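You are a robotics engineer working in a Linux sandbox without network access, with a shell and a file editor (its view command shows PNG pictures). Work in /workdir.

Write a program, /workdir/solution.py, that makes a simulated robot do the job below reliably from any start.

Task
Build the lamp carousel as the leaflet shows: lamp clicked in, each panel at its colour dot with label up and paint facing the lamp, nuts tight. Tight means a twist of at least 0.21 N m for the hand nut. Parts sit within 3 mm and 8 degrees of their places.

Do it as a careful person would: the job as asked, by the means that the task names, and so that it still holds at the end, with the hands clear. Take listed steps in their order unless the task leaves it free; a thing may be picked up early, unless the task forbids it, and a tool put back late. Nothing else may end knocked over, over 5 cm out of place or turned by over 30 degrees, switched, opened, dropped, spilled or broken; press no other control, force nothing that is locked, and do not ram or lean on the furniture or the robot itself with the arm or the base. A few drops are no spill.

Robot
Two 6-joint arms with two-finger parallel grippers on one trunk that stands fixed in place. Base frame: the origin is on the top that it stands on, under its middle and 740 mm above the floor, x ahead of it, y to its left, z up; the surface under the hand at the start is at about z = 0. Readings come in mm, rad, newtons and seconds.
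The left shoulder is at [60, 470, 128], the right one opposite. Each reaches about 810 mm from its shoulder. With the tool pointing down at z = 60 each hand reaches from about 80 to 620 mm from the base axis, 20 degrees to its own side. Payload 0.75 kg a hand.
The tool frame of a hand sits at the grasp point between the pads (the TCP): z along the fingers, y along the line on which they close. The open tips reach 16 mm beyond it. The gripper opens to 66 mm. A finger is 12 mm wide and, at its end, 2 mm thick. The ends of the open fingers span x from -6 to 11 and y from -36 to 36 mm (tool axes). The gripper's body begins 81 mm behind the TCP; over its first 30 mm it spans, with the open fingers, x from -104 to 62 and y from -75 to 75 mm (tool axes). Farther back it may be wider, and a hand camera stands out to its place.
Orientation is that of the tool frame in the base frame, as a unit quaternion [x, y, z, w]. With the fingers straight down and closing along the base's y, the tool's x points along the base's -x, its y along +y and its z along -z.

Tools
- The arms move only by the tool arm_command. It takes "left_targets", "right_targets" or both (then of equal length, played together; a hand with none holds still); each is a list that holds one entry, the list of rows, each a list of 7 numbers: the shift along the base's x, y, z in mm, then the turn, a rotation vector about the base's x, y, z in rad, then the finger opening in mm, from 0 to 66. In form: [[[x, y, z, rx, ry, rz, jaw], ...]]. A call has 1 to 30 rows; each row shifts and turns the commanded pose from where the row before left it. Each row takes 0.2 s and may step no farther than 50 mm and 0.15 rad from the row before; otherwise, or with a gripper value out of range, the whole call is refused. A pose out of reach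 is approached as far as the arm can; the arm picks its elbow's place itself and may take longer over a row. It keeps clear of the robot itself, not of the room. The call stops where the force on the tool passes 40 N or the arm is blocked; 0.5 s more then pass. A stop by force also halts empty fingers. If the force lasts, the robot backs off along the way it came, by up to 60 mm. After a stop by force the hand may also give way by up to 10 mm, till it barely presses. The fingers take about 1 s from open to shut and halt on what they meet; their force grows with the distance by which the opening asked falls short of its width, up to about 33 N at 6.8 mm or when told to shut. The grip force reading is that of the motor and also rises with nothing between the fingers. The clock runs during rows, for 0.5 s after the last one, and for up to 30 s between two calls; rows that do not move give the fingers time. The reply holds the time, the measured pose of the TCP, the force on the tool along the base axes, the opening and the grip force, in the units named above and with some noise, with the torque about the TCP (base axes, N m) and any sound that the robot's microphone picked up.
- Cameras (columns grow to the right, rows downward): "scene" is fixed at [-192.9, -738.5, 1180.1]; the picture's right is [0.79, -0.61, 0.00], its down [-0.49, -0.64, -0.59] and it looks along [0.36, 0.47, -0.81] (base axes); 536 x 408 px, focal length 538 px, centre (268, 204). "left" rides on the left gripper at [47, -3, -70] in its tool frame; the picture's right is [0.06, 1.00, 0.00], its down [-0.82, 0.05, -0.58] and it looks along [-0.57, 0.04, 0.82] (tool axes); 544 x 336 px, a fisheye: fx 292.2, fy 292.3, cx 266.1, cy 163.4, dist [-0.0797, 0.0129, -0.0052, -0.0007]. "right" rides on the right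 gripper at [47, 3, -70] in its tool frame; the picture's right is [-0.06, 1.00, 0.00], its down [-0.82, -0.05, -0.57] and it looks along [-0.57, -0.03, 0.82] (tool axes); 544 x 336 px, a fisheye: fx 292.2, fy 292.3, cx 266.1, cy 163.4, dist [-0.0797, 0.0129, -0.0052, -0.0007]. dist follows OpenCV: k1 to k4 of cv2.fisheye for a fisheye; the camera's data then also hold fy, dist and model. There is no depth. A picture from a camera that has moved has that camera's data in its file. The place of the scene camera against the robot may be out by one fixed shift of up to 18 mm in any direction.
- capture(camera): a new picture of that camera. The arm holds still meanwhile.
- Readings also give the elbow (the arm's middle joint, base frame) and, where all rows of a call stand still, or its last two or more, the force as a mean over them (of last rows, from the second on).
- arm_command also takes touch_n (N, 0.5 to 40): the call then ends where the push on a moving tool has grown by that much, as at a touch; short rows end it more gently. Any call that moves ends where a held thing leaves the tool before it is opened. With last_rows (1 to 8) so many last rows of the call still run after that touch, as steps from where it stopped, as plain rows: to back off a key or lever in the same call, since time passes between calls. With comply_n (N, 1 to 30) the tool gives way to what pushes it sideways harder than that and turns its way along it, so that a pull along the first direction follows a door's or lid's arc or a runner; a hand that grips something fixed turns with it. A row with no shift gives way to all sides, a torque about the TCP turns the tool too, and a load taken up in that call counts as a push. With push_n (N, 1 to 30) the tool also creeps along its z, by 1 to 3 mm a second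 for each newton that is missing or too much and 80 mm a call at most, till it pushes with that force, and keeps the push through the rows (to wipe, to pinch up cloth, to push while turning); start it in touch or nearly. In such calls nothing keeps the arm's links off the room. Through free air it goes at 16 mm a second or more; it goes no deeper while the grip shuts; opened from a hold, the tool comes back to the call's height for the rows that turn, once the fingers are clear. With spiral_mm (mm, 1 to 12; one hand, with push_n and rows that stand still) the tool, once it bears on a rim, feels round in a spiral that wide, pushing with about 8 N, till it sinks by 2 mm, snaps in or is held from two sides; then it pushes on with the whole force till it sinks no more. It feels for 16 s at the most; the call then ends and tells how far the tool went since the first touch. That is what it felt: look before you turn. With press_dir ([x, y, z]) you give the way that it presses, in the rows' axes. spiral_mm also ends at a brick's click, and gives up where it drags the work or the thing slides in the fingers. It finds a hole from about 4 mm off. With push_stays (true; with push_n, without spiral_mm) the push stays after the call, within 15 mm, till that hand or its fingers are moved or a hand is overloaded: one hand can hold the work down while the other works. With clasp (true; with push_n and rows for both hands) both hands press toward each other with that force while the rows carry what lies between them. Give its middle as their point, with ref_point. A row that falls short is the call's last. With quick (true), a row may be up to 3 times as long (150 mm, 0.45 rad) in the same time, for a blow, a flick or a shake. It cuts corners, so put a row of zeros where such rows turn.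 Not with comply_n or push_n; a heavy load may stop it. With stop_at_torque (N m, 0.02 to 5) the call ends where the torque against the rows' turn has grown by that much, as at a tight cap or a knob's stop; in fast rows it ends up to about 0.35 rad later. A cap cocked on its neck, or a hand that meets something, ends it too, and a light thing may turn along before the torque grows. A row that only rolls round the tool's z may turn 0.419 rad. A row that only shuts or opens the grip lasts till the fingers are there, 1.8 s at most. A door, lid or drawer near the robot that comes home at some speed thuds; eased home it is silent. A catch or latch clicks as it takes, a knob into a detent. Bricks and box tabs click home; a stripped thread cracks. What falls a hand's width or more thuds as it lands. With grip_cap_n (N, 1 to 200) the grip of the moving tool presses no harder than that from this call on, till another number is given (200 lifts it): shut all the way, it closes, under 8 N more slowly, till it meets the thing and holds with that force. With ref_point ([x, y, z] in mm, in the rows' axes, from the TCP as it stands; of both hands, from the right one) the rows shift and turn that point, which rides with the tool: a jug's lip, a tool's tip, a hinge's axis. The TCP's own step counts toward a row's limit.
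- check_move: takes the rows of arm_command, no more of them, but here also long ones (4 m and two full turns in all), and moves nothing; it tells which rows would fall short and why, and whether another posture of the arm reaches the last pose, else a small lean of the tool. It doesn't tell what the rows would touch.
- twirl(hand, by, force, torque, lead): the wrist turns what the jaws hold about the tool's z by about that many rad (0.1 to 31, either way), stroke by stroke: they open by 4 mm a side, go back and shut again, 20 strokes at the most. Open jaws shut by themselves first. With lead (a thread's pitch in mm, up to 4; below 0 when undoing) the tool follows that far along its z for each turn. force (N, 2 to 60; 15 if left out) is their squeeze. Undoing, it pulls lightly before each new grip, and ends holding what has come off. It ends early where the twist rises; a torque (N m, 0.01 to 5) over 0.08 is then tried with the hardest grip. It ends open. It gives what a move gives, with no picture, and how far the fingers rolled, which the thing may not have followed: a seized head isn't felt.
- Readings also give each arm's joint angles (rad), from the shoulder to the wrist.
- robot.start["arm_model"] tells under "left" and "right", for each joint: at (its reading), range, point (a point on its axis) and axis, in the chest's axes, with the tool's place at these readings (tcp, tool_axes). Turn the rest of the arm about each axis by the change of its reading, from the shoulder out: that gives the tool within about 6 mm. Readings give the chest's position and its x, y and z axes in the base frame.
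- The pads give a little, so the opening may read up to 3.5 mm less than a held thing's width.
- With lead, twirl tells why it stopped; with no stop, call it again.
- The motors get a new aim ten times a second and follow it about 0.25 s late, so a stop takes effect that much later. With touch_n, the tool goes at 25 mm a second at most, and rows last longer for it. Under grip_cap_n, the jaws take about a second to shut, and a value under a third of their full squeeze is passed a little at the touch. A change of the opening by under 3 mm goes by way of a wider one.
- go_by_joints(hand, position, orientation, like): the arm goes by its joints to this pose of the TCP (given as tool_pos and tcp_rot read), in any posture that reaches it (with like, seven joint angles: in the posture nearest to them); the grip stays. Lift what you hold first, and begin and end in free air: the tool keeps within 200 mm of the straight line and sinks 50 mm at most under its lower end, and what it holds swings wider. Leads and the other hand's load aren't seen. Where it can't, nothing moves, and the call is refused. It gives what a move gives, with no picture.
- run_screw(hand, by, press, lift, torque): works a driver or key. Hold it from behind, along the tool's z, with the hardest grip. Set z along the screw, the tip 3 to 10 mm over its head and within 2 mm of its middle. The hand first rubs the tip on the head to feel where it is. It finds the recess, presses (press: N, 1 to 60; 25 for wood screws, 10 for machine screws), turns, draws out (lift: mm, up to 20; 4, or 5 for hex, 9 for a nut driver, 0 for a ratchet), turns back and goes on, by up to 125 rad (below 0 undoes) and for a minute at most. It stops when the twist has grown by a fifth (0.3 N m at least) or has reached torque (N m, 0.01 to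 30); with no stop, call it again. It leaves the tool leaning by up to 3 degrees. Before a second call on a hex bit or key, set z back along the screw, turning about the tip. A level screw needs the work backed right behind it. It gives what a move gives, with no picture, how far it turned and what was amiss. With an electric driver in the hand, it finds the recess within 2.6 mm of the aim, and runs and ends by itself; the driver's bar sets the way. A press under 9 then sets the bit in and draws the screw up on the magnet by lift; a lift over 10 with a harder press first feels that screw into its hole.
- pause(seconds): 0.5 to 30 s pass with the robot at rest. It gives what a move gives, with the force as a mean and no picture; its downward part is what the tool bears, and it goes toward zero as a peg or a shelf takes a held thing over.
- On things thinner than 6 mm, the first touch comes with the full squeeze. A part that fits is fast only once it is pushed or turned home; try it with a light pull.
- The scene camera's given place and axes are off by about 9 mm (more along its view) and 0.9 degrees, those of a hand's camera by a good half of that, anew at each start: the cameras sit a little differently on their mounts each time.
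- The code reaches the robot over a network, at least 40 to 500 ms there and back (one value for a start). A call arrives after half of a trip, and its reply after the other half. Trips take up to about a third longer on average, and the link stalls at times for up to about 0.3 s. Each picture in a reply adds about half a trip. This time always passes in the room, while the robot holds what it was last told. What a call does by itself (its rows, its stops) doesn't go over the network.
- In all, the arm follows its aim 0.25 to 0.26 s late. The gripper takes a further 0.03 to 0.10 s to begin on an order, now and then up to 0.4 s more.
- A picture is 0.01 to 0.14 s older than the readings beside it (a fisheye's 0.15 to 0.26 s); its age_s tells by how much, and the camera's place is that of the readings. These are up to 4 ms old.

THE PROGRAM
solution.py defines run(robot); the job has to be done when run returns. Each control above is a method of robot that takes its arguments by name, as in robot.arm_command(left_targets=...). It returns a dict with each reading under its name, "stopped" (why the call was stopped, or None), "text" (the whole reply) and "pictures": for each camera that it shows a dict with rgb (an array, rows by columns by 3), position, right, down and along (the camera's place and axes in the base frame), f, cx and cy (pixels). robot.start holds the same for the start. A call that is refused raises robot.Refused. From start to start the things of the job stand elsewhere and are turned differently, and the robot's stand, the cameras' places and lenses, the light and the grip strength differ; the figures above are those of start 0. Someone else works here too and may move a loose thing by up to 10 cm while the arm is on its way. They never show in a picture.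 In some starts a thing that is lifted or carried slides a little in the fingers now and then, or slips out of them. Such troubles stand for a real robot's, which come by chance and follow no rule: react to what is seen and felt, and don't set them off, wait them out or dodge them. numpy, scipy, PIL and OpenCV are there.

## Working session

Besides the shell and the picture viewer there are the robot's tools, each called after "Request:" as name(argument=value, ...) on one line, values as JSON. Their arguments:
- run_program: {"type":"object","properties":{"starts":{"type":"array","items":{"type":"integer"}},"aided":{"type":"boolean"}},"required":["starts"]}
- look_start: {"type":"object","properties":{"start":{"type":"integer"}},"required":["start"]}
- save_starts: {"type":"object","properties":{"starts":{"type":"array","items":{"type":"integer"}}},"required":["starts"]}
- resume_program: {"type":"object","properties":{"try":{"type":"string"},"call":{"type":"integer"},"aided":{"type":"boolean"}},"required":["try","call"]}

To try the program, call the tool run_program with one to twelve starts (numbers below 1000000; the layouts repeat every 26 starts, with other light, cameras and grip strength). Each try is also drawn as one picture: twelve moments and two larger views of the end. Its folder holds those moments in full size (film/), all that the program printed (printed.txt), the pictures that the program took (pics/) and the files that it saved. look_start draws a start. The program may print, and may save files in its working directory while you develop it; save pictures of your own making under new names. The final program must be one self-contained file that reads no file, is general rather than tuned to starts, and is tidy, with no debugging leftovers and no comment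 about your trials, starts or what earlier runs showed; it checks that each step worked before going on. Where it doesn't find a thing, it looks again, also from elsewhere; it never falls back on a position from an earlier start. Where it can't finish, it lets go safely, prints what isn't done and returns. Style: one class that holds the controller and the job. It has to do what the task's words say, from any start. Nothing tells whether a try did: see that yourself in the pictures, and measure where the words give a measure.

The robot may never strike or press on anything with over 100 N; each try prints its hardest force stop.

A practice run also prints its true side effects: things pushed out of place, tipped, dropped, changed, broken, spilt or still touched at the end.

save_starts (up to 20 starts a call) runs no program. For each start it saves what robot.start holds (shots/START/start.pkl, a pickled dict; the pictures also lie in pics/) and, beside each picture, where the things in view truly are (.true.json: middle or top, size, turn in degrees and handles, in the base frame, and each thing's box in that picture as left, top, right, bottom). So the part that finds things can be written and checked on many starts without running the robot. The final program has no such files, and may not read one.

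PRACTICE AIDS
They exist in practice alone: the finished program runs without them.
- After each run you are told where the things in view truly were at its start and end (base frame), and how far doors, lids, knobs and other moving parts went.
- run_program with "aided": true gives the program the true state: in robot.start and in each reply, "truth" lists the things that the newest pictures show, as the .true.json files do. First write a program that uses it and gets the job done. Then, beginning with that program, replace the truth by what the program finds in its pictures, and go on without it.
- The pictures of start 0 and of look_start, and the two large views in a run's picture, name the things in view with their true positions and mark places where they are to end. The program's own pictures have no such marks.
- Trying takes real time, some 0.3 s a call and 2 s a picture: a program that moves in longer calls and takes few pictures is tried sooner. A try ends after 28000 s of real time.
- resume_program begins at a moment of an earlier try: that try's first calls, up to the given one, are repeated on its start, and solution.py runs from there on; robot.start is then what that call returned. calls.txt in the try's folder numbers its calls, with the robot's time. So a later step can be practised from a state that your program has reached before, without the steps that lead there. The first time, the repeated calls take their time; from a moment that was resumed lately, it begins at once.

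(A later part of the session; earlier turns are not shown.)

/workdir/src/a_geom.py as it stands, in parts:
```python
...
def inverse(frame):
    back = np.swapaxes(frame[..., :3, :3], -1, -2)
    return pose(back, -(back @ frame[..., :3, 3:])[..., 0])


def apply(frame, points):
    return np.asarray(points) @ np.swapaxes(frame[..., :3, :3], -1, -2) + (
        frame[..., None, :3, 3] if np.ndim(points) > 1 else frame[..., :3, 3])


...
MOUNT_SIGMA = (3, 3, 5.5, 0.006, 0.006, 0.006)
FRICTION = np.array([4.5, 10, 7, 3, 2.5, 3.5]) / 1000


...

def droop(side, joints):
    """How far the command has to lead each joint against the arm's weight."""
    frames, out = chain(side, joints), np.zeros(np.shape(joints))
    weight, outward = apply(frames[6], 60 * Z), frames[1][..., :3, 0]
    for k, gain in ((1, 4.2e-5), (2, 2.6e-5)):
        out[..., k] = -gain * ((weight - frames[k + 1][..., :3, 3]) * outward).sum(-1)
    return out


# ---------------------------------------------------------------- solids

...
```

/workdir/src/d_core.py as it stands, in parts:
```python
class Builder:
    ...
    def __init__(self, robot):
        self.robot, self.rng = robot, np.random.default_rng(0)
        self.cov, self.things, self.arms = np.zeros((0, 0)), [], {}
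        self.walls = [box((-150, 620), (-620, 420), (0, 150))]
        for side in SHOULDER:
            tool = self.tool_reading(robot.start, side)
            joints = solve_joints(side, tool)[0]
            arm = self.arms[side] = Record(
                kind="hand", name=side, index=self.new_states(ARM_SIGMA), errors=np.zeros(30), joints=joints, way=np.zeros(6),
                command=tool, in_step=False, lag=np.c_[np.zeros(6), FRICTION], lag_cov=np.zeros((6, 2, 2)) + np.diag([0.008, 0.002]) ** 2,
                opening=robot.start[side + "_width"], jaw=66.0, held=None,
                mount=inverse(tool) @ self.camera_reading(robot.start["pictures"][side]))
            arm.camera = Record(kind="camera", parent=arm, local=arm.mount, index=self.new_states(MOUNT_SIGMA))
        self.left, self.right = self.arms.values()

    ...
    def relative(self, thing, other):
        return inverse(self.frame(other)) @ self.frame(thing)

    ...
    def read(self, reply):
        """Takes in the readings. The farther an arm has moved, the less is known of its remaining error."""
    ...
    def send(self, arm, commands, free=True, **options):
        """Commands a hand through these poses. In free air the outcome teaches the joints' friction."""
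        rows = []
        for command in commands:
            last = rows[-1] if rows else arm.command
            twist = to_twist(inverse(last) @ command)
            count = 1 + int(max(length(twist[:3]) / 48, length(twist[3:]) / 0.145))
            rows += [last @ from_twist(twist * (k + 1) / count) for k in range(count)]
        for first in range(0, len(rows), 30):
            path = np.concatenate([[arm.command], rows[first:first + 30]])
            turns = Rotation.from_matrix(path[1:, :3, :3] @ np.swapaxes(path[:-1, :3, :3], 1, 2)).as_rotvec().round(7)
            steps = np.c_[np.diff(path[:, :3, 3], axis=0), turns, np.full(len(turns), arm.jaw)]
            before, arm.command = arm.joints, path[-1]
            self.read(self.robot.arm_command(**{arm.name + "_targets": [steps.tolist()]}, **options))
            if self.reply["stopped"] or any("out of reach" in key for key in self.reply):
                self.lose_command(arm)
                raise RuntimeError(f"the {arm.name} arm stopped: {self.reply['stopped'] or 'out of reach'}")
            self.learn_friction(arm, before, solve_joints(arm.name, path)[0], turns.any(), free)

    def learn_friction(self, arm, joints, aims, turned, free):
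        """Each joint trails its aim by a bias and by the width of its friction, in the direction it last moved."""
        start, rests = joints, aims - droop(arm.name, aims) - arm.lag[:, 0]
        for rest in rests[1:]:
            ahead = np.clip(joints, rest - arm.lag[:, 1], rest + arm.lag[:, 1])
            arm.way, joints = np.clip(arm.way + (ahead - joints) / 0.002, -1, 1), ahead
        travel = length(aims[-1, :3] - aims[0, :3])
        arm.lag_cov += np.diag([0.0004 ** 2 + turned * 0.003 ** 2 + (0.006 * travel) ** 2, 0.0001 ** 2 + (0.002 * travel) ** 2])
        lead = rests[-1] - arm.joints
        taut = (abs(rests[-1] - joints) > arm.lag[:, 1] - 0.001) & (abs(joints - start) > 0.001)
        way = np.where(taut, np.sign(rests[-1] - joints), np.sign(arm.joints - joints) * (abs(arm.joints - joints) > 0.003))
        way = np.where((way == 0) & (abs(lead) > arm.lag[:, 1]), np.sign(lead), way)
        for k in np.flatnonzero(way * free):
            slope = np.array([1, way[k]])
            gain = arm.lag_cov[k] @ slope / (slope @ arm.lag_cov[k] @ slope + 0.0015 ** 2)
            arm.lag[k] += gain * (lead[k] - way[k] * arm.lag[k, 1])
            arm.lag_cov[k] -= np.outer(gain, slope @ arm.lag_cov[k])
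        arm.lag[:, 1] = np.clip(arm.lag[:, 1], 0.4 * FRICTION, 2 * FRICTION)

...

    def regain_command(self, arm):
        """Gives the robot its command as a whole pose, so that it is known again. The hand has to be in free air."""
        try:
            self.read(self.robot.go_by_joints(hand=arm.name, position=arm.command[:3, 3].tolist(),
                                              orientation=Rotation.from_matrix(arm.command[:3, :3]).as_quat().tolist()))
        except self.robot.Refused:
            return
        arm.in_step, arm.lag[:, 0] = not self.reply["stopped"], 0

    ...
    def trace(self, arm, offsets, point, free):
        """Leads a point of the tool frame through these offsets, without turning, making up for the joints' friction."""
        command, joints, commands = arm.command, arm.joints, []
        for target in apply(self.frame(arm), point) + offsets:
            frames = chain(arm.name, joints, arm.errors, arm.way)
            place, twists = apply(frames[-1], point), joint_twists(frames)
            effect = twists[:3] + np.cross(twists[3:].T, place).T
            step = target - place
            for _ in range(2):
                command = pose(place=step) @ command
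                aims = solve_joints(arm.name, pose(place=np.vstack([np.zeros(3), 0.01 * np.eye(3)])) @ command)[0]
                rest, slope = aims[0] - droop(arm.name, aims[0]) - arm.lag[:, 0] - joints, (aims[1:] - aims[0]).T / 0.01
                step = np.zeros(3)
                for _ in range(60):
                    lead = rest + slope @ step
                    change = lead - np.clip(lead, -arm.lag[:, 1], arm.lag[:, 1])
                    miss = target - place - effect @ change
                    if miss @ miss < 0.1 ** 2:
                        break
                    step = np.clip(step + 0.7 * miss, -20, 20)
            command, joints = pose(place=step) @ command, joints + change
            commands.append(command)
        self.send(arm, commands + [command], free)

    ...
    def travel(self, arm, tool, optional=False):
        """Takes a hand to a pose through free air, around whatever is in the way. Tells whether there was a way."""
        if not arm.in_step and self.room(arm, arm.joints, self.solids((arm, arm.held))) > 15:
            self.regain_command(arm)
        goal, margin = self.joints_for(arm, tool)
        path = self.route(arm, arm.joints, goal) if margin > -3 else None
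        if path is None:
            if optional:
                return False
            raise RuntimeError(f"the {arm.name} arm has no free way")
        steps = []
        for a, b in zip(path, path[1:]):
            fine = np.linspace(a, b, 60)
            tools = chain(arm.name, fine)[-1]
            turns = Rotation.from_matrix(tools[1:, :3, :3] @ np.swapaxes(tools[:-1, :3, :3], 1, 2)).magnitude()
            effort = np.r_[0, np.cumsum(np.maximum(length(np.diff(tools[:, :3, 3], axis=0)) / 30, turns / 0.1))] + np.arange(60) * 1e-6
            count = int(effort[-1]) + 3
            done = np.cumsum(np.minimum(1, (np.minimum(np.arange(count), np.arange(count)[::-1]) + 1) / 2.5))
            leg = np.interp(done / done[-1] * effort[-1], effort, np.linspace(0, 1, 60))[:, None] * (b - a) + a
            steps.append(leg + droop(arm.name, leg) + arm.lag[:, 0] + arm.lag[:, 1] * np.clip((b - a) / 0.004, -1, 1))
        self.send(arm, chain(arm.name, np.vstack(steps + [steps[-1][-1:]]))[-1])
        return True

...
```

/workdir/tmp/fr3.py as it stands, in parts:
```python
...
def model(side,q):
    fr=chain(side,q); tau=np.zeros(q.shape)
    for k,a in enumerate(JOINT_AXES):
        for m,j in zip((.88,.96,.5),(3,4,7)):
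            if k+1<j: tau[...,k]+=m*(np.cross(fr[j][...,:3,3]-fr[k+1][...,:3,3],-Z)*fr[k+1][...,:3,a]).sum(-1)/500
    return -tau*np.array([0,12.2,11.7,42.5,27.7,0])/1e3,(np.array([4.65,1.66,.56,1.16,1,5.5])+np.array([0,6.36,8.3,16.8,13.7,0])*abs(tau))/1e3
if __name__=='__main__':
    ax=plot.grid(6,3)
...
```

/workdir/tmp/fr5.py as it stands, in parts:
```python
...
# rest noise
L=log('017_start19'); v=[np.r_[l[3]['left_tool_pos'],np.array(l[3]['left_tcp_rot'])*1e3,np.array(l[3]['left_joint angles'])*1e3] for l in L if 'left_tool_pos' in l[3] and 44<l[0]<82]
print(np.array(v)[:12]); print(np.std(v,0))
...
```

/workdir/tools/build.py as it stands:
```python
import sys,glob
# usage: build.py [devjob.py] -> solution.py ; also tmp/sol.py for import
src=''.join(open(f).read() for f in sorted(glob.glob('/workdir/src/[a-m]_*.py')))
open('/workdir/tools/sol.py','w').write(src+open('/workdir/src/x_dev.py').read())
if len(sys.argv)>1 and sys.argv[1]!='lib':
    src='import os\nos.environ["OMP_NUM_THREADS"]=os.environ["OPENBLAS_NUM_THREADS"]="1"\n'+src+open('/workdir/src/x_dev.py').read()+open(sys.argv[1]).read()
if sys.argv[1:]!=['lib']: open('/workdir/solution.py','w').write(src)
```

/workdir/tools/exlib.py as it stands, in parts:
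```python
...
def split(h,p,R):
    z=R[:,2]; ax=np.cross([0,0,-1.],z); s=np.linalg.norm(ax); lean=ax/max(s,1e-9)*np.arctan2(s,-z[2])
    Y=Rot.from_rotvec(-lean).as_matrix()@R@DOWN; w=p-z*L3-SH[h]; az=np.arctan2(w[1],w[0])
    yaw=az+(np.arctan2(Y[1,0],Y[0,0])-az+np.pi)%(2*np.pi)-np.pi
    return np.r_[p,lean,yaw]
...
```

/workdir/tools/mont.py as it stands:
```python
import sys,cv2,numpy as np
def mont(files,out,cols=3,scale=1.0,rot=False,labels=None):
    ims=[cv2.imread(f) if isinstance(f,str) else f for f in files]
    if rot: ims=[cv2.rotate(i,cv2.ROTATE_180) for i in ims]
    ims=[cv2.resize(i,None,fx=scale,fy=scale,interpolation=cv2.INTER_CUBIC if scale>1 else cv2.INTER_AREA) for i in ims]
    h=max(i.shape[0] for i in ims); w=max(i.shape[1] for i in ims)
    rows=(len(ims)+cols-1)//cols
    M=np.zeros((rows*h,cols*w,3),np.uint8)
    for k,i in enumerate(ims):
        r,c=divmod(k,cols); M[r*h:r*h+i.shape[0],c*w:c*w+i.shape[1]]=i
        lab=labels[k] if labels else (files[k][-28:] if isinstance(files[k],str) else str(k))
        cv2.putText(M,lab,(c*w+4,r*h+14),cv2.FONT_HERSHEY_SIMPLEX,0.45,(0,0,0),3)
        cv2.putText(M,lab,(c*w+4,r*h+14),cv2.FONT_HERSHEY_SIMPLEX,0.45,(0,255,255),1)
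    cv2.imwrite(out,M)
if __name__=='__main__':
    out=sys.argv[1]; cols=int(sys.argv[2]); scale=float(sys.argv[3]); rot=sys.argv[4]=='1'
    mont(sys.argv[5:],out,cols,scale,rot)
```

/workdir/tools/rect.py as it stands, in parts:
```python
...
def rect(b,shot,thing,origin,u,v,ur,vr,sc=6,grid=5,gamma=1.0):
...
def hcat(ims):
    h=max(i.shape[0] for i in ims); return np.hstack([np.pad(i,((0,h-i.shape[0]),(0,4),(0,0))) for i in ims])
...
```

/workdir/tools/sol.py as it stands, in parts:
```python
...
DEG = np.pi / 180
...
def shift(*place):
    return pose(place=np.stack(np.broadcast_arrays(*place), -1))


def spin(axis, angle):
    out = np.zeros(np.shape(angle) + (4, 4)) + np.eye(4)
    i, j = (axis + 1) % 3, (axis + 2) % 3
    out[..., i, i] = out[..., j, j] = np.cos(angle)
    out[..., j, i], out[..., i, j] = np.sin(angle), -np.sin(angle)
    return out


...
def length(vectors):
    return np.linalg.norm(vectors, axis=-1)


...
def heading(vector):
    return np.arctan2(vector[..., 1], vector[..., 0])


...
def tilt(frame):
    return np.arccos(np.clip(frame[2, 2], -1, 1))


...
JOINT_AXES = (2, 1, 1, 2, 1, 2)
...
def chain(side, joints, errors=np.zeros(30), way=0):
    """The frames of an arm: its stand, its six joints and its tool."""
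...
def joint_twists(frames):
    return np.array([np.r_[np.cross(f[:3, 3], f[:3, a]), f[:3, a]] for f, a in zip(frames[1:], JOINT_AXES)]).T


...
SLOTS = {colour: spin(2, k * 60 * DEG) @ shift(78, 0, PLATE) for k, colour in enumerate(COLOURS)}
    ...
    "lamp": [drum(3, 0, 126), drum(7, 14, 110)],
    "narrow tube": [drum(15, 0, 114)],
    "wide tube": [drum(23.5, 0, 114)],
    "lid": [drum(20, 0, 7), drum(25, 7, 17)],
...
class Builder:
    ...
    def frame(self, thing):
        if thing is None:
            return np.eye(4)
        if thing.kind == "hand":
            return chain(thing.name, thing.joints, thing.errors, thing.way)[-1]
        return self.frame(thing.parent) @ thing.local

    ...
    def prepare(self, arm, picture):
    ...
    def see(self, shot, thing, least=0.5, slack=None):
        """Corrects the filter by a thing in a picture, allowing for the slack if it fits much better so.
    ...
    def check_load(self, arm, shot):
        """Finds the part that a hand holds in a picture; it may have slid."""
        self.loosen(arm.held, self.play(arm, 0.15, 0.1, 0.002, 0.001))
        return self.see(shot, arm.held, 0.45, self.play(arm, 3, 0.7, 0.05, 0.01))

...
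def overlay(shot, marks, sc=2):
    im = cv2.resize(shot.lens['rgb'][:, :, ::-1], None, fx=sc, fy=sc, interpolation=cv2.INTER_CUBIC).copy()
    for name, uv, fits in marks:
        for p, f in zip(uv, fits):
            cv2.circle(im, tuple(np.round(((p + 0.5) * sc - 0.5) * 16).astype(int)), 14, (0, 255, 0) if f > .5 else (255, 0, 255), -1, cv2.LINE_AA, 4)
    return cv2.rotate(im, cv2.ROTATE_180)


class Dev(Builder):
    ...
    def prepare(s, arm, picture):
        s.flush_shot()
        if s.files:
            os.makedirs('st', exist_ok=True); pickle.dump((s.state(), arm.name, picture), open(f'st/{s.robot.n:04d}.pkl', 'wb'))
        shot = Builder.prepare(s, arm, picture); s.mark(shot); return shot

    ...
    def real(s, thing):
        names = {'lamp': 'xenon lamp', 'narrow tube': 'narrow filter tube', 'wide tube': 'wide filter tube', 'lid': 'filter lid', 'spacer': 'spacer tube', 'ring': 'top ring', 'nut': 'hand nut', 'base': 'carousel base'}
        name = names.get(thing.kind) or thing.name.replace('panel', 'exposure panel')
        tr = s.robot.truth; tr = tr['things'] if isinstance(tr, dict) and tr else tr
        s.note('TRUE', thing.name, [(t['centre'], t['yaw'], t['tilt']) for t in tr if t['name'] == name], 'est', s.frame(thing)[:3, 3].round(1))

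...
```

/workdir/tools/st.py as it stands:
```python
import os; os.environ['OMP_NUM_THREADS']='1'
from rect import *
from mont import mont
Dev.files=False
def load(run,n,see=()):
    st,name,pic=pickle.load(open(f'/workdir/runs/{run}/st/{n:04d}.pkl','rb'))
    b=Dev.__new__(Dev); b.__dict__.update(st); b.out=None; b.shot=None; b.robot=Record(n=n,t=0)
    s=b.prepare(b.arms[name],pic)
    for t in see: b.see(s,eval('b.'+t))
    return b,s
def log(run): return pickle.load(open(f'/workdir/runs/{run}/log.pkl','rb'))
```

View /workdir/tmp/m.png

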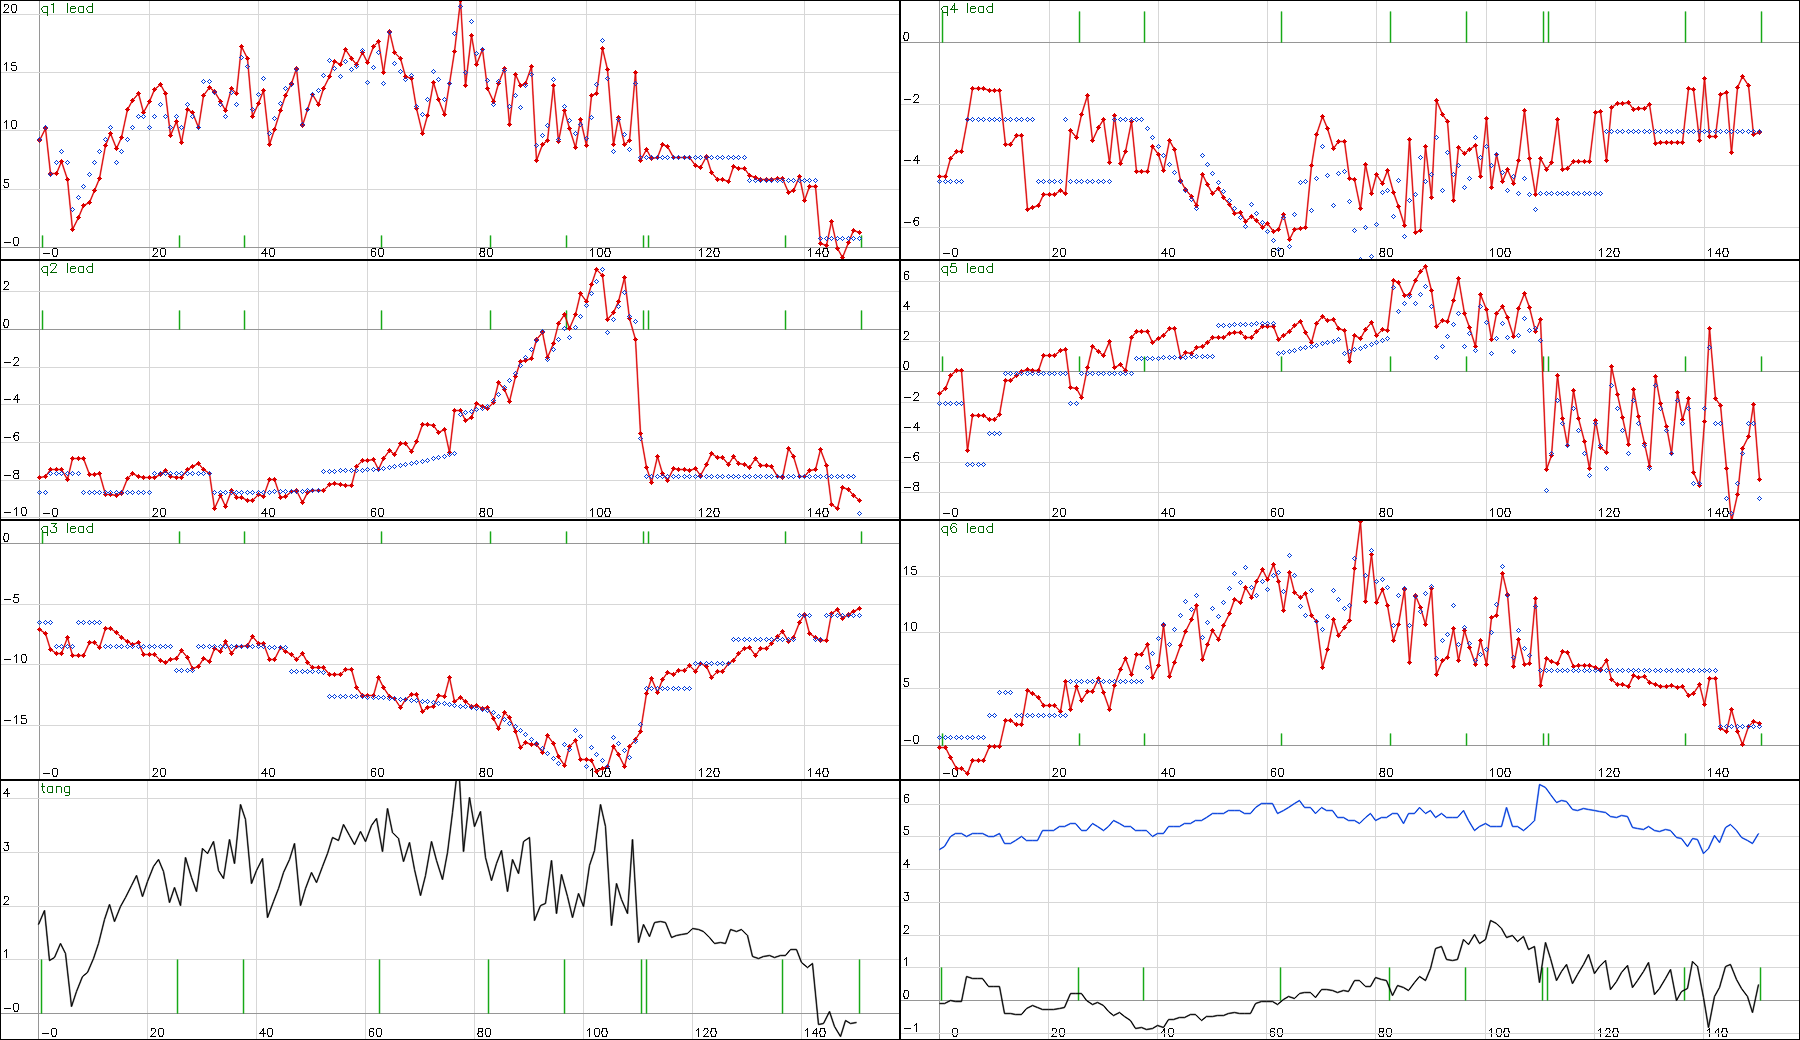

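```bash
cd /workdir && cat > tmp/fr7.py <<'E'
import sys; sys.path.insert(0,'tools'); sys.path.insert(0,'tmp')
from fr3 import *
from scipy.optimize import least_squares
by={}
for r in R: by.setdefault((r[0],r[2]),[]).append(r)
keys=list(by); N=max(map(len,by.values())); K=len(keys)
A=np.zeros((K,N,5,6)); J0=np.zeros((K,N,6)); J1=J0.copy(); ok=np.zeros((K,N),bool); big=ok.copy(); free=ok.copy(); TAU=np.zeros((K,N,6)); E=np.zeros((K,N,3,6))
for i,key in enumerate(keys):
    for j,r in enumerate(by[key]):
        a=r[4]; T=chain(r[2],a)[-1]; big[i,j]=np.ptp(T[:,:3,:3],axis=0).max()>1e-5
        A[i,j]=a[np.round(np.linspace(1,len(a)-1,5)).astype(int)]; J0[i,j]=r[3]; J1[i,j]=r[5]; free[i,j]=r[6]; ok[i,j]=r[6] and not big[i,j]
        fr=chain(r[2],r[5]); tw=joint_twists(fr); E[i,j]=tw[:3]+np.cross(tw[3:].T,fr[7][:3,3]-(100 if r[8] else 0)*Z).T
        for k,ax in enumerate(JOINT_AXES):
            for m,jj in zip((.88,.96,.5),(3,4,7)):
                if k+1<jj: TAU[i,j,k]+=m*np.cross(fr[jj][:3,3]-fr[k+1][:3,3],-Z)@fr[k+1][:3,ax]/500
def sim(p):
    c=np.r_[0,p[:4],0]/1e3; W=(p[4:10]+np.r_[0,p[10:14],0]*abs(TAU))/1e3; keep,g,g2,gs=p[14:18]
    b=np.zeros((K,6)); err=np.zeros((K,N,3)); sc=np.ones((K,6))
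    for j in range(N):
        b=b*np.where(big[:,j,None],0,keep); q=J0[:,j].copy(); w=W[:,j]*sc
        for i in range(5):
            rest=A[:,j,i]+c*TAU[:,j]-b; q=np.clip(q,rest-w,rest+w)
        err[:,j]=(E[:,j]@(J1[:,j]-q)[...,None])[...,0]
        lead=rest-J1[:,j]; miss=(q-J1[:,j])*free[:,j,None]
        b=b+g*miss*np.where(big[:,j,None],g2,1)
        sc=sc+gs*np.clip(miss*np.sign(rest-q)*(abs(q-J0[:,j])>1e-4)/W[:,j].clip(0.004),-1,1)
    return err
p0=np.r_[12.2,11.7,42.5,27.7, 4.65,1.66,.56,1.16,1,5.5, 6.36,8.3,16.8,13.7, 0.8,0,1,0]
def rep(n,p): e=sim(p)[ok]; print(n,np.sqrt((e**2).mean(0)),'lat 90%',np.percentile(length(e[:,:2]),[50,90]))
rep('fixed',p0)
for g in (0.3,0.6,1): p=p0.copy(); p[15]=g; rep(g,p)
f=least_squares(lambda p:np.r_[(sim(p)[ok]*[1,1,.6]).ravel(),(p-p0)/np.r_[np.full(14,6),1,1,1,1]],p0+np.r_[np.zeros(15),.4,0,0.01],loss='soft_l1',diff_step=0.02); print(f.x); rep('fit',f.x)
E
python3 tmp/fr7.py; cat runs/017_*/dev.txt | grep " slide " | python3 -c "
import sys,re,numpy as np
e=np.array([[float(x) for x in re.findall(r'-?\d+\.\d*',l.split('miss')[1])] for l in sys.stdin]); print(len(e),np.sqrt((e**2).mean(0)),np.percentile(np.hypot(e[:,0],e[:,1]),[50,90]))"
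```

```text
fixed [0.87 0.82 1.57] lat 90% [0.87 1.86]
0.3 [0.74 0.69 1.3 ] lat 90% [0.71 1.55]
0.6 [0.71 0.66 1.21] lat 90% [0.66 1.49]
1 [0.72 0.69 1.25] lat 90% [0.67 1.58]
[11.81 12.12 42.28 26.71  4.88  4.01  4.39  0.9   1.18  4.8   5.51  3.81 15.94  5.36  0.83  0.61  1.02  0.03]
fit [0.63 0.62 1.17] lat 90% [0.63 1.37]
650 [0.82308986 0.84010073 1.93699609] [0.80622577 1.86091219]
```

```bash
cd /workdir && python3 - <<'E'
p='src/a_geom.py'; s=open(p).read()
old=s[s.index('def droop(side'):s.index('# ---------------------------------------------------------------- solids')]
new='''def trailing(side, joints):
    """How far the command has to lead each joint against the arm's weight, and by how much more against its friction."""
    frames, load = chain(side, joints), np.zeros(np.shape(joints))
    for k, axis in enumerate(JOINT_AXES):
        for link, mass in MASSES.items():
            lever = frames[link][..., :3, 3] - frames[k + 1][..., :3, 3]
            load[..., k] += (link > k + 1) * mass * (np.cross(lever, Z) * frames[k + 1][..., :3, axis]).sum(-1)
    return SOFTNESS * load, FRICTION + LOAD_FRICTION * abs(load)


'''
s=s.replace(old,new)
s=s.replace("FRICTION = np.array([4.5, 10, 7, 3, 2.5, 3.5]) / 1000\n","""MASSES = {3: 0.88, 4: 0.96, 7: 0.5}
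SOFTNESS = np.array([0, 24, 24, 84, 54, 0]) * 1e-6
FRICTION = np.array([4.9, 4.0, 4.4, 0.9, 1.2, 4.8]) * 1e-3
LOAD_FRICTION = np.array([0, 11, 7.6, 32, 11, 0]) * 1e-6
""")
open(p,'w').write(s)
p='src/d_core.py'; s=open(p).read()
old=s[s.index('    def learn_friction'):s.index('    def regain_command')]
new='''    def learn_lag(self, arm, joints, aims, turned, free):
        """Each joint trails its aim by its sag and its friction; what that doesn't explain is kept for the next short move."""
        sag, friction = trailing(arm.name, aims)
        arm.lag = arm.lag * (0 if turned else 0.83)
        for rest, width in zip(aims[1:] - sag[1:] - arm.lag, friction[1:]):
            ahead = np.clip(joints, rest - width, rest + width)
            arm.way, joints = np.clip(arm.way + (ahead - joints) / 0.002, -1, 1), ahead
        arm.lag += 0.6 * free * (joints - arm.joints)

    def lose_command(self, arm):
        """After a stop the robot's command is the pose that it measured then, which is only roughly known."""
        arm.command, arm.in_step = chain(arm.name, arm.joints + 0.5 * trailing(arm.name, arm.joints)[0])[-1], False

'''
s=s.replace(old,new)
s=s.replace("self.learn_friction(","self.learn_lag(").replace("In free air the outcome teaches the joints' friction.","In free air the outcome teaches how the joints lag.")
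s=s.replace("""arm.in_step, arm.lag[:, 0] = not self.reply["stopped"], 0""","""arm.in_step = not self.reply["stopped"]""")
s=s.replace("lag=np.c_[np.zeros(6), FRICTION], lag_cov=np.zeros((6, 2, 2)) + np.diag([0.008, 0.002]) ** 2,","lag=np.zeros(6),")
s=s.replace("""                rest, slope = aims[0] - droop(arm.name, aims[0]) - arm.lag[:, 0] - joints,""","""                rest, slope = aims[0] - sag - 0.83 * arm.lag - joints,""")
s=s.replace("np.clip(lead, -arm.lag[:, 1], arm.lag[:, 1])","np.clip(lead, -friction, friction)")
s=s.replace("""            step = target - place
""","""            step, (sag, friction) = target - place, trailing(arm.name, joints)
""")
s=s.replace("""            steps.append(leg + droop(arm.name, leg) + arm.lag[:, 0] + arm.lag[:, 1] * np.clip((b - a) / 0.004, -1, 1))""","""            sag, friction = trailing(arm.name, leg)
            steps.append(leg + sag + friction * np.clip((b - a) / 0.004, -1, 1))""")
open(p,'w').write(s)
p='src/x_dev.py'; s=open(p).read(); s=s.replace('learn_friction','learn_lag'); open(p,'w').write(s)
E
python3 tools/build.py lib; cat > tmp/a.py <<'E'
import sys; sys.path.insert(0,'tools')
from st import *
q=np.array([.3,.2,1.5,.2,1.2,0]); print(np.array(trailing('left',q))*1e3)
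sys.path.insert(0,'tmp'); import fr3; print(np.array(fr3.model('left',q))*1e3)
ims=[]
for run,n,c in (('017_start10',62,'yellow'),('017_start10',54,'yellow'),('017_start10',202,'blue'),('017_start18',156,'yellow'),('017_start18',207,'blue'),('017_start1',88,'yellow')):
    b,s=load(run,n,['base']); fr=SLOTS[c]; print(apply(inverse(fr),b.relative(s.arm.camera,b.base)[:3,3]))
    ims.append(rect(b,s,b.base,apply(fr,[-1.5,0,0]),fr[:3,1],Z,(-35,35),(-5,150),sc=4.5))
cv2.imwrite('tmp/m.png',hcat(ims))
E
python3 tmp/a.py | cut -c1-150
```

```text
[[  0.   -17.63 -11.     1.54  -1.25  -0.  ]
 [  4.9   12.08   7.88   1.49   1.45   4.8 ]]
[[ -0.   -17.92 -10.73   1.56  -1.28  -0.  ]
 [  4.65  11.     8.17   1.78   1.63   5.5 ]]
[62 0s cpu1]   r sees base n205 sh0.80 sur0.6 [-0.1 -0.1  0.1] [-0.1 -0.  -0. ] sg [0.3 0.3 0.3] [0.1 0.1 0.1]
[-185.21 -148.6   132.03]
[54 0s cpu2]   r sees base n212 sh0.79 sur0.8 [-0.1  0.   0.1] [-0.1 -0.  -0. ] sg [0.3 0.3 0.2] [0.1 0.1 0.1]
[-185.03 -149.47  131.85]
[202 0s cpu2]   r sees base n167 sh0.80 sur1.9 [-0.3  0.1 -0.1] [-0. -0.  0.] sg [0.2 0.2 0.2] [0.1 0.1 0.1]
[-215.86   50.77  138.82]
[156 0s cpu2]   r sees base n198 sh0.74 sur0.6 [-0.   0.1  0. ] [-0. -0. -0.] sg [0.2 0.1 0.2] [0.1 0.1 0.1]
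[-235.13  -56.04  133.09]
[207 0s cpu3]   r sees base n203 sh0.75 sur0.4 [0.  0.1 0. ] [ 0. -0. -0.] sg [0.2 0.2 0.2] [0.1 0.1 0.1]
[-209.84  110.84  141.41]
[88 0s cpu3]   r sees base n210 sh0.82 sur1.7 [-0.1  0.  -0.1] [-0.  0.  0.] sg [0.1 0.1 0.1] [0.1 0.1 0.1]
[-218.71  -39.21  154.91]
```

View /workdir/tmp/m.png

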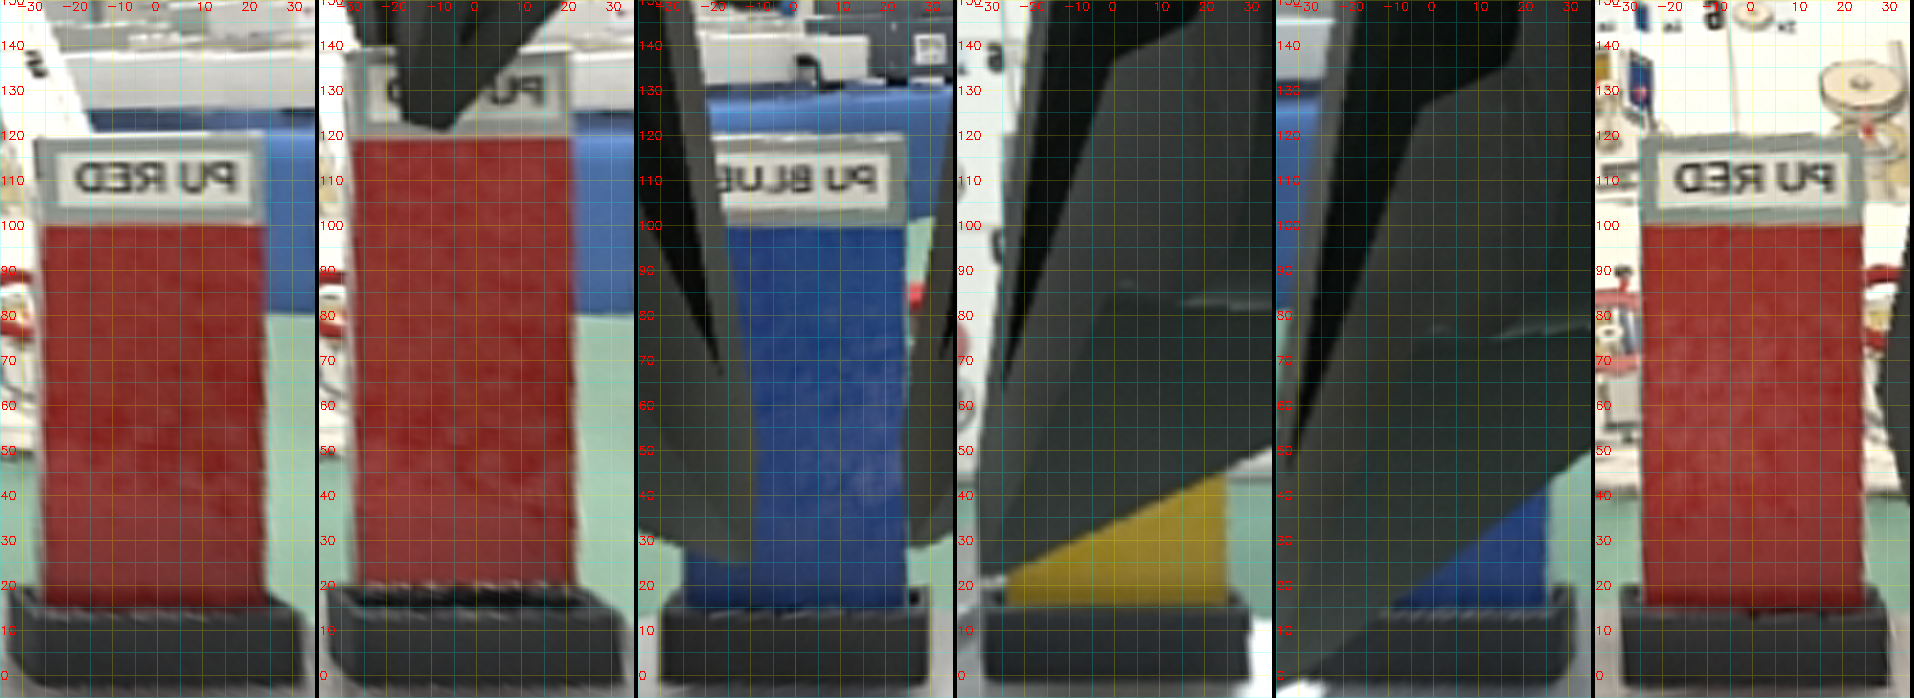

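```bash
cd /workdir && cat > tools/ev.py <<'E'
# replays the pictures of each carry, compares the held part's place against the base with the truth
import sys; sys.path.insert(0,'/workdir/tools')
from st import *
import glob
Dev.quiet=True
NAMES={'lamp': 'xenon lamp', 'narrow tube': 'narrow filter tube', 'wide tube': 'wide filter tube', 'lid': 'filter lid', 'spacer': 'spacer tube', 'ring': 'top ring', 'nut': 'hand nut'}
MID={'lamp':63,'narrow tube':57,'wide tube':57,'lid':8.5,'panel':60,'spacer':61,'ring':3,'nut':8}
def state(run,n): return pickle.load(open(f'/workdir/runs/{run}/st/{n:04d}.pkl','rb'))
def carries(run,kinds):
    ns=sorted(int(f[-8:-4]) for f in glob.glob(f'/workdir/runs/{run}/st/*.pkl')); cur=[]; key=None
    for n in ns+[None]:
        k=None
        if n is not None:
            st=state(run,n)[0]
            for a in st['arms'].values():
                if a.held is not None and a.held.kind in kinds: k=(a.name,a.held.index.start)
        if k!=key:
            if cur: yield cur
            cur=[]
        key=k
        if k: cur.append(n)
def true_of(tr,thing,near):
    tr=tr['things'] if isinstance(tr,dict) else tr
    c=[t for t in tr if t['name']==(NAMES.get(thing.kind) or thing.name.replace('panel','exposure panel'))]
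    c=[t for t in c if length(np.array(t['centre'])-near)<25]; B=[t for t in tr if t['name']=='carousel base']
    return (c[0],B[0]) if c and B else (None,None)
def replay(run,ns,L,verbose=False,keep=None):
    st,name,pic=state(run,ns[0]); b=Dev.__new__(Dev); b.__dict__.update(st); b.out=None; b.shot=None; b.robot=Record(n=ns[0],t=0); b.quiet=not verbose
    arm=[a for a in b.arms.values() if a.held][0]; th=arm.held; out=[]
    for n in range(ns[0],ns[-1]+1):
        b.robot.n=n
        if n in ns:
            st,name,pic=state(run,n); a=b.arms[name]
            for k in b.arms: b.arms[k].way=st['arms'][k].way; b.arms[k].joints=st['arms'][k].joints
            s=b.prepare(a,pic); b.see(s,b.base); b.check_load(arm,s)
            if keep is not None: keep.append(overlay(s,s.marks))
            c=apply(b.frame(th),MID[th.kind]*Z); t,B=true_of(L[n][3].get('truth',[]),th,c)
            if t and n>ns[0]:
                Bf=shift(*B['centre'][:2],0)@spin(2,heading(b.frame(b.base)[:3,0])); rel=b.relative(th,b.base)
                e=apply(rel,MID[th.kind]*Z)-apply(inverse(Bf),t['centre'])
                out.append((n,name[0],rel[:3,:3].T@e if th.kind=='panel' else Bf[:3,:3]@e,rel[2,3],tilt(rel)/DEG,t['tilt']))
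        elif 'left_tool_pos' in L[n][3]: b.read(L[n][3])
    return th,arm,out
if __name__=='__main__':
    kinds=sys.argv[2].split(','); E=[]
    for d in sorted(glob.glob(f'/workdir/runs/{sys.argv[1]}')):
        run=d.split('/')[-1]; L={l[0]:l for l in log(run)}
        for ns in carries(run,kinds):
            th,arm,out=replay(run,ns,L)
            if len(out)>2:
                e=np.mean([o[2] for o in out[2:]],0); E.append(e)
                print(run,th.name,arm.name[0],ns[0],ns[-1],'own',out[0][2].round(1),'mean',e.round(1),'last',out[-1][2].round(1),'h',round(out[-1][3],1),'tilt',round(out[-1][4],1),out[-1][5],flush=True)
    print('mean',np.mean(E,0),'rms',np.sqrt(np.mean(np.square(E),0)))
E
(python3 tools/ev.py '017_*' panel > tmp/f0.txt &  python3 tools/ev.py '017_*' spacer,ring > tmp/f1.txt; wait); cat tmp/f0.txt tmp/f1.txt | sed 's/  */ /g'
```

```text
017_start1 red panel l 41 80 own [0. 1.4 0.6] mean [0.6 0.7 0.3] last [ 0.8 0.8 -0.1] h 36.9 tilt 0.2 1
017_start10 red panel l 38 54 own [0.2 1.3 1.1] mean [0.3 1.8 1.1] last [0.2 1.6 1.2] h 36.3 tilt 0.3 0
017_start10 red panel r 75 92 own [ 0.3 -1.4 -0.3] mean [ 3.9 -0.3 -2.6] last [ 4.4 -0.5 -3.2] h 36.8 tilt 0.3 1
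017_start10 yellow panel l 118 144 own [-0.2 2.7 1.6] mean [-0.3 1.2 1.8] last [-0.3 2. 1.7] h 36.8 tilt 0.8 1
017_start10 blue panel l 164 196 own [ 0.4 -0.2 -0.1] mean [ 0.1 -1.2 0.7] last [-0.3 -1.3 1.4] h 37.4 tilt 0.6 1
017_start18 red panel l 37 64 own [-0.4 3.8 3.1] mean [0.3 1.4 1.4] last [0.7 1.4 1. ] h 38.0 tilt 0.4 0
017_start18 red panel r 89 107 own [-1.3 -5.5 -9.7] mean [ -0.7 -5. -10.3] last [ -0.9 -4.4 -10.7] h 37.3 tilt 0.4 9
017_start18 yellow panel l 126 147 own [0.2 1.5 1.4] mean [ 2. -0.4 0.2] last [ 1.6 -0.3 -0. ] h 37.0 tilt 0.7 1
017_start18 blue panel l 169 197 own [0.8 0.5 0.8] mean [ 0.7 -1. 1.6] last [ 0.7 -1.8 1.8] h 38.8 tilt 0.9 0
mean [ 0.76 -0.31 -0.66] rms [1.52 1.96 3.68]
017_start11 spacer r 38 58 own [ 1.5 2.2 -0.3] mean [-0.1 -0.8 0.2] last [-0.5 -1.8 -0.4] h 159.6 tilt 0.3 0
017_start11 spacer r 83 96 own [-1.1 1.5 0.2] mean [0.3 0.1 1.4] last [0.7 0.3 0.7] h 157.7 tilt 0.4 0
017_start11 spacer r 118 130 own [-0.9 0.8 -2. ] mean [-0.1 -1.4 -0.8] last [ 0.2 -2.4 -0.2] h 156.8 tilt 0.5 0
017_start11 ring l 155 174 own [ 0.2 -0.1 0.1] mean [0.3 0.2 0.5] last [-0. -0.2 0.2] h 157.2 tilt 0.6 1
017_start19 spacer r 39 72 own [0.4 0.6 1.5] mean [-0.3 -0.5 1.1] last [-0.1 0. 1.2] h 159.2 tilt 0.3 0
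017_start19 spacer r 96 108 own [-0.4 -0.5 1.3] mean [ 0.3 -1.2 1.6] last [ 0.6 -1.7 1.9] h 158.9 tilt 0.5 0
017_start19 spacer r 136 148 own [ 0.8 0.4 -1.3] mean [-0.6 0.5 -0.9] last [-0.7 0.5 -0.6] h 158.4 tilt 0.3 0
017_start19 ring l 177 187 own [ 0.2 -0.5 -0.3] mean [-0.1 -0.5 -0.4] last [-0.2 -0.3 -0.3] h 157.7 tilt 0.8 1
017_start2 spacer r 39 60 own [1.5 0.5 1. ] mean [-0.1 -3.7 -1.1] last [ 0. -4.8 -2. ] h 158.0 tilt 0.3 1
017_start2 spacer r 81 100 own [ 0.3 -1.2 0.7] mean [ 1.2 -1.7 0.7] last [ 1.5 -1.8 0.8] h 157.8 tilt 0.4 1
017_start2 spacer r 127 168 own [ 1. -0.5 -1.5] mean [ 1.1 -1.7 0.6] last [ 0.9 -2.2 1.9] h 156.9 tilt 0.7 2
017_start2 ring l 202 222 own [-0.2 -0.6 0.4] mean [ 0.2 -1.1 0.6] last [ 0.2 -1.1 0.5] h 157.5 tilt 0.6 1
017_start5 spacer r 35 52 own [1.8 0.1 1.1] mean [-0.5 -1. 0.3] last [-1. -1.8 -0.1] h 157.9 tilt 0.2 0
017_start5 spacer r 77 103 own [-0.7 1. -0.3] mean [-0.2 -0.5 0.3] last [-0.5 -0.4 0.4] h 157.4 tilt 0.5 0
017_start5 spacer r 127 146 own [ 0.1 0.4 -0.9] mean [-0.4 -0.5 0.5] last [-0.4 -0.2 0.9] h 158.9 tilt 0.1 0
mean [ 0.06 -0.92 0.32] rms [0.51 1.34 0.85]
```

```bash
cd /workdir && sed 's/ cpu[0-9]*//; s/  */ /g' runs/017_start2/dev.txt | awk -F'[][ ]' '$2>=36 && $2<=62' | grep -v slide | cut -c1-130; ls runs/017_start2/ov | tr '\n' ' ' | cut -c1-400; python3 tools/mont.py tmp/m.png 2 0.9 0 runs/017_start2/ov/00{39,41,59,60}.jpg
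```

```text
[36 76s] jaw r 0.0 -> 13.0 32.9
[39 80s] r sees spacer n36 sh1.00 sur1.0 [ 0.1 -0.1 0.8] [-0. -0.3 -0. ] sg [1.8 1.3 0.9] [0.6 0.8 1.7]
[40 88s] travel r [329. 22. 284.] q [ 1.07 0.37 0.97 0. 1.25 -0.01] miss [-0.3 -0.1 -0.2] [-0. -0.2 0. ] 
[41 88s] r no view of base
[41 88s] r sees spacer n36 sh1.00 sur1.3 [ 0.6 -0. -0.1] [-0. -0.2 -0. ] sg [0.9 0.2 0.3] [0.1 0.6 1.7]
[42 94s] travel l [356. 160. 282.] q [-0.54 0.11 1.37 -0.57 1.53 1.38] miss [ 1. 1.9 -1.1] [-0.3 0.4 0.2] 
[43 94s] r no view of base
[43 94s] r sees spacer n36 sh1.00 sur0.5 [ 0.2 -0. -0.1] [-0. -0.1 0. ] sg [0.8 0.2 0.3] [0.1 0.5 1.7]
[44 94s] l sees base n358 sh0.70 sur3.4 [ 2.3 -0.8 -1.5] [ 0.1 -0.4 0.2] sg [2.2 1.8 1.8] [0.3 0.3 0.3]
[44 94s] l sees spacer n67 sh0.76 sur6.6 [-4.8 -0.2 -0.7] [ 0. 0.5 -0.1] sg [1.9 2. 1.3] [0.3 0.6 1.8]
[49 101s] r no view of base
[49 101s] r sees spacer n36 sh1.00 sur0.3 [ 0.2 -0. -0. ] [-0. -0. -0.] sg [0.7 0.3 0.3] [0.1 0.4 1.7]
[50 101s] l sees base n356 sh0.69 sur0.3 [ 0.1 -0. -0. ] [ 0. -0.1 0. ] sg [0.2 0.3 0.3] [0.1 0.1 0.1]
[50 101s] l sees spacer n67 sh0.79 sur2.4 [-0.9 -0.6 -0.6] [ 0. -0.1 -0.2] sg [0.8 0.7 0.6] [0.2 0.4 1.8]
[56 110s] r no view of base
[56 110s] r sees spacer n36 sh1.00 sur0.2 [ 0.2 0. -0. ] [-0. -0.1 0. ] sg [0.7 0.3 0.3] [0.1 0.4 1.8]
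[57 110s] l sees base n352 sh0.72 sur0.4 [ 0.2 -0.1 -0.1] [ 0. -0.1 0. ] sg [0.5 0.5 0.5] [0.1 0.1 0.1]
[57 110s] l sees spacer n67 sh0.84 sur4.8 [-1.3 -0.1 -1. ] [0. 0.1 0. ] sg [0.7 0.5 0.5] [0.2 0.4 1.8]
[59 113s] r no view of base
[59 113s] r sees spacer n36 sh1.00 sur0.2 [ 0.2 -0. 0. ] [-0. -0. -0.] sg [0.6 0.3 0.3] [0.1 0.4 1.8]
[60 113s] l sees base n350 sh0.73 sur2.7 [-0.3 -0.1 0. ] [-0. -0. 0.1] sg [0.2 0.3 0.3] [0.1 0.1 0.1]
[60 113s] l sees spacer n67 sh0.77 sur0.8 [-0.3 0.2 -0.2] [ 0.1 -0.1 0. ] sg [0.6 0.5 0.4] [0.2 0.4 1.8]
[61 116s] lower 138.5 0 [ 1.59 0.6 138.13 -0.15 -0.07 0.41] [2.9, 3.2, 2.0]
[62 117s] lower 133 0 [ 1.6 0.94 135.64 0. -0.38 0.44] [2.7, 6.3, 3.9]
0000.jpg 0007.jpg 0009.jpg 0011.jpg 0014.jpg 0016.jpg 0018.jpg 0020.jpg 0025.jpg 0028.jpg 0039.jpg 0041.jpg 0043.jpg 0044.jpg 0049.jpg 0050.jpg 0056.jpg 0057.jpg 0059.jpg 0060.jpg 0068.jpg 0072.jpg 0074.jpg 0081.jpg 0083.jpg 0085.jpg 0086.jpg 0092.jpg 0093.jpg 0099.jpg 0100.jpg 0113.jpg 0117.jpg 0119.jpg 0127.jpg 0129.jpg 0131.jpg 0132.jpg 0138.jpg 0139.jpg 0145.jpg 0146.jpg 0151.jpg 0152.jpg 0159
```

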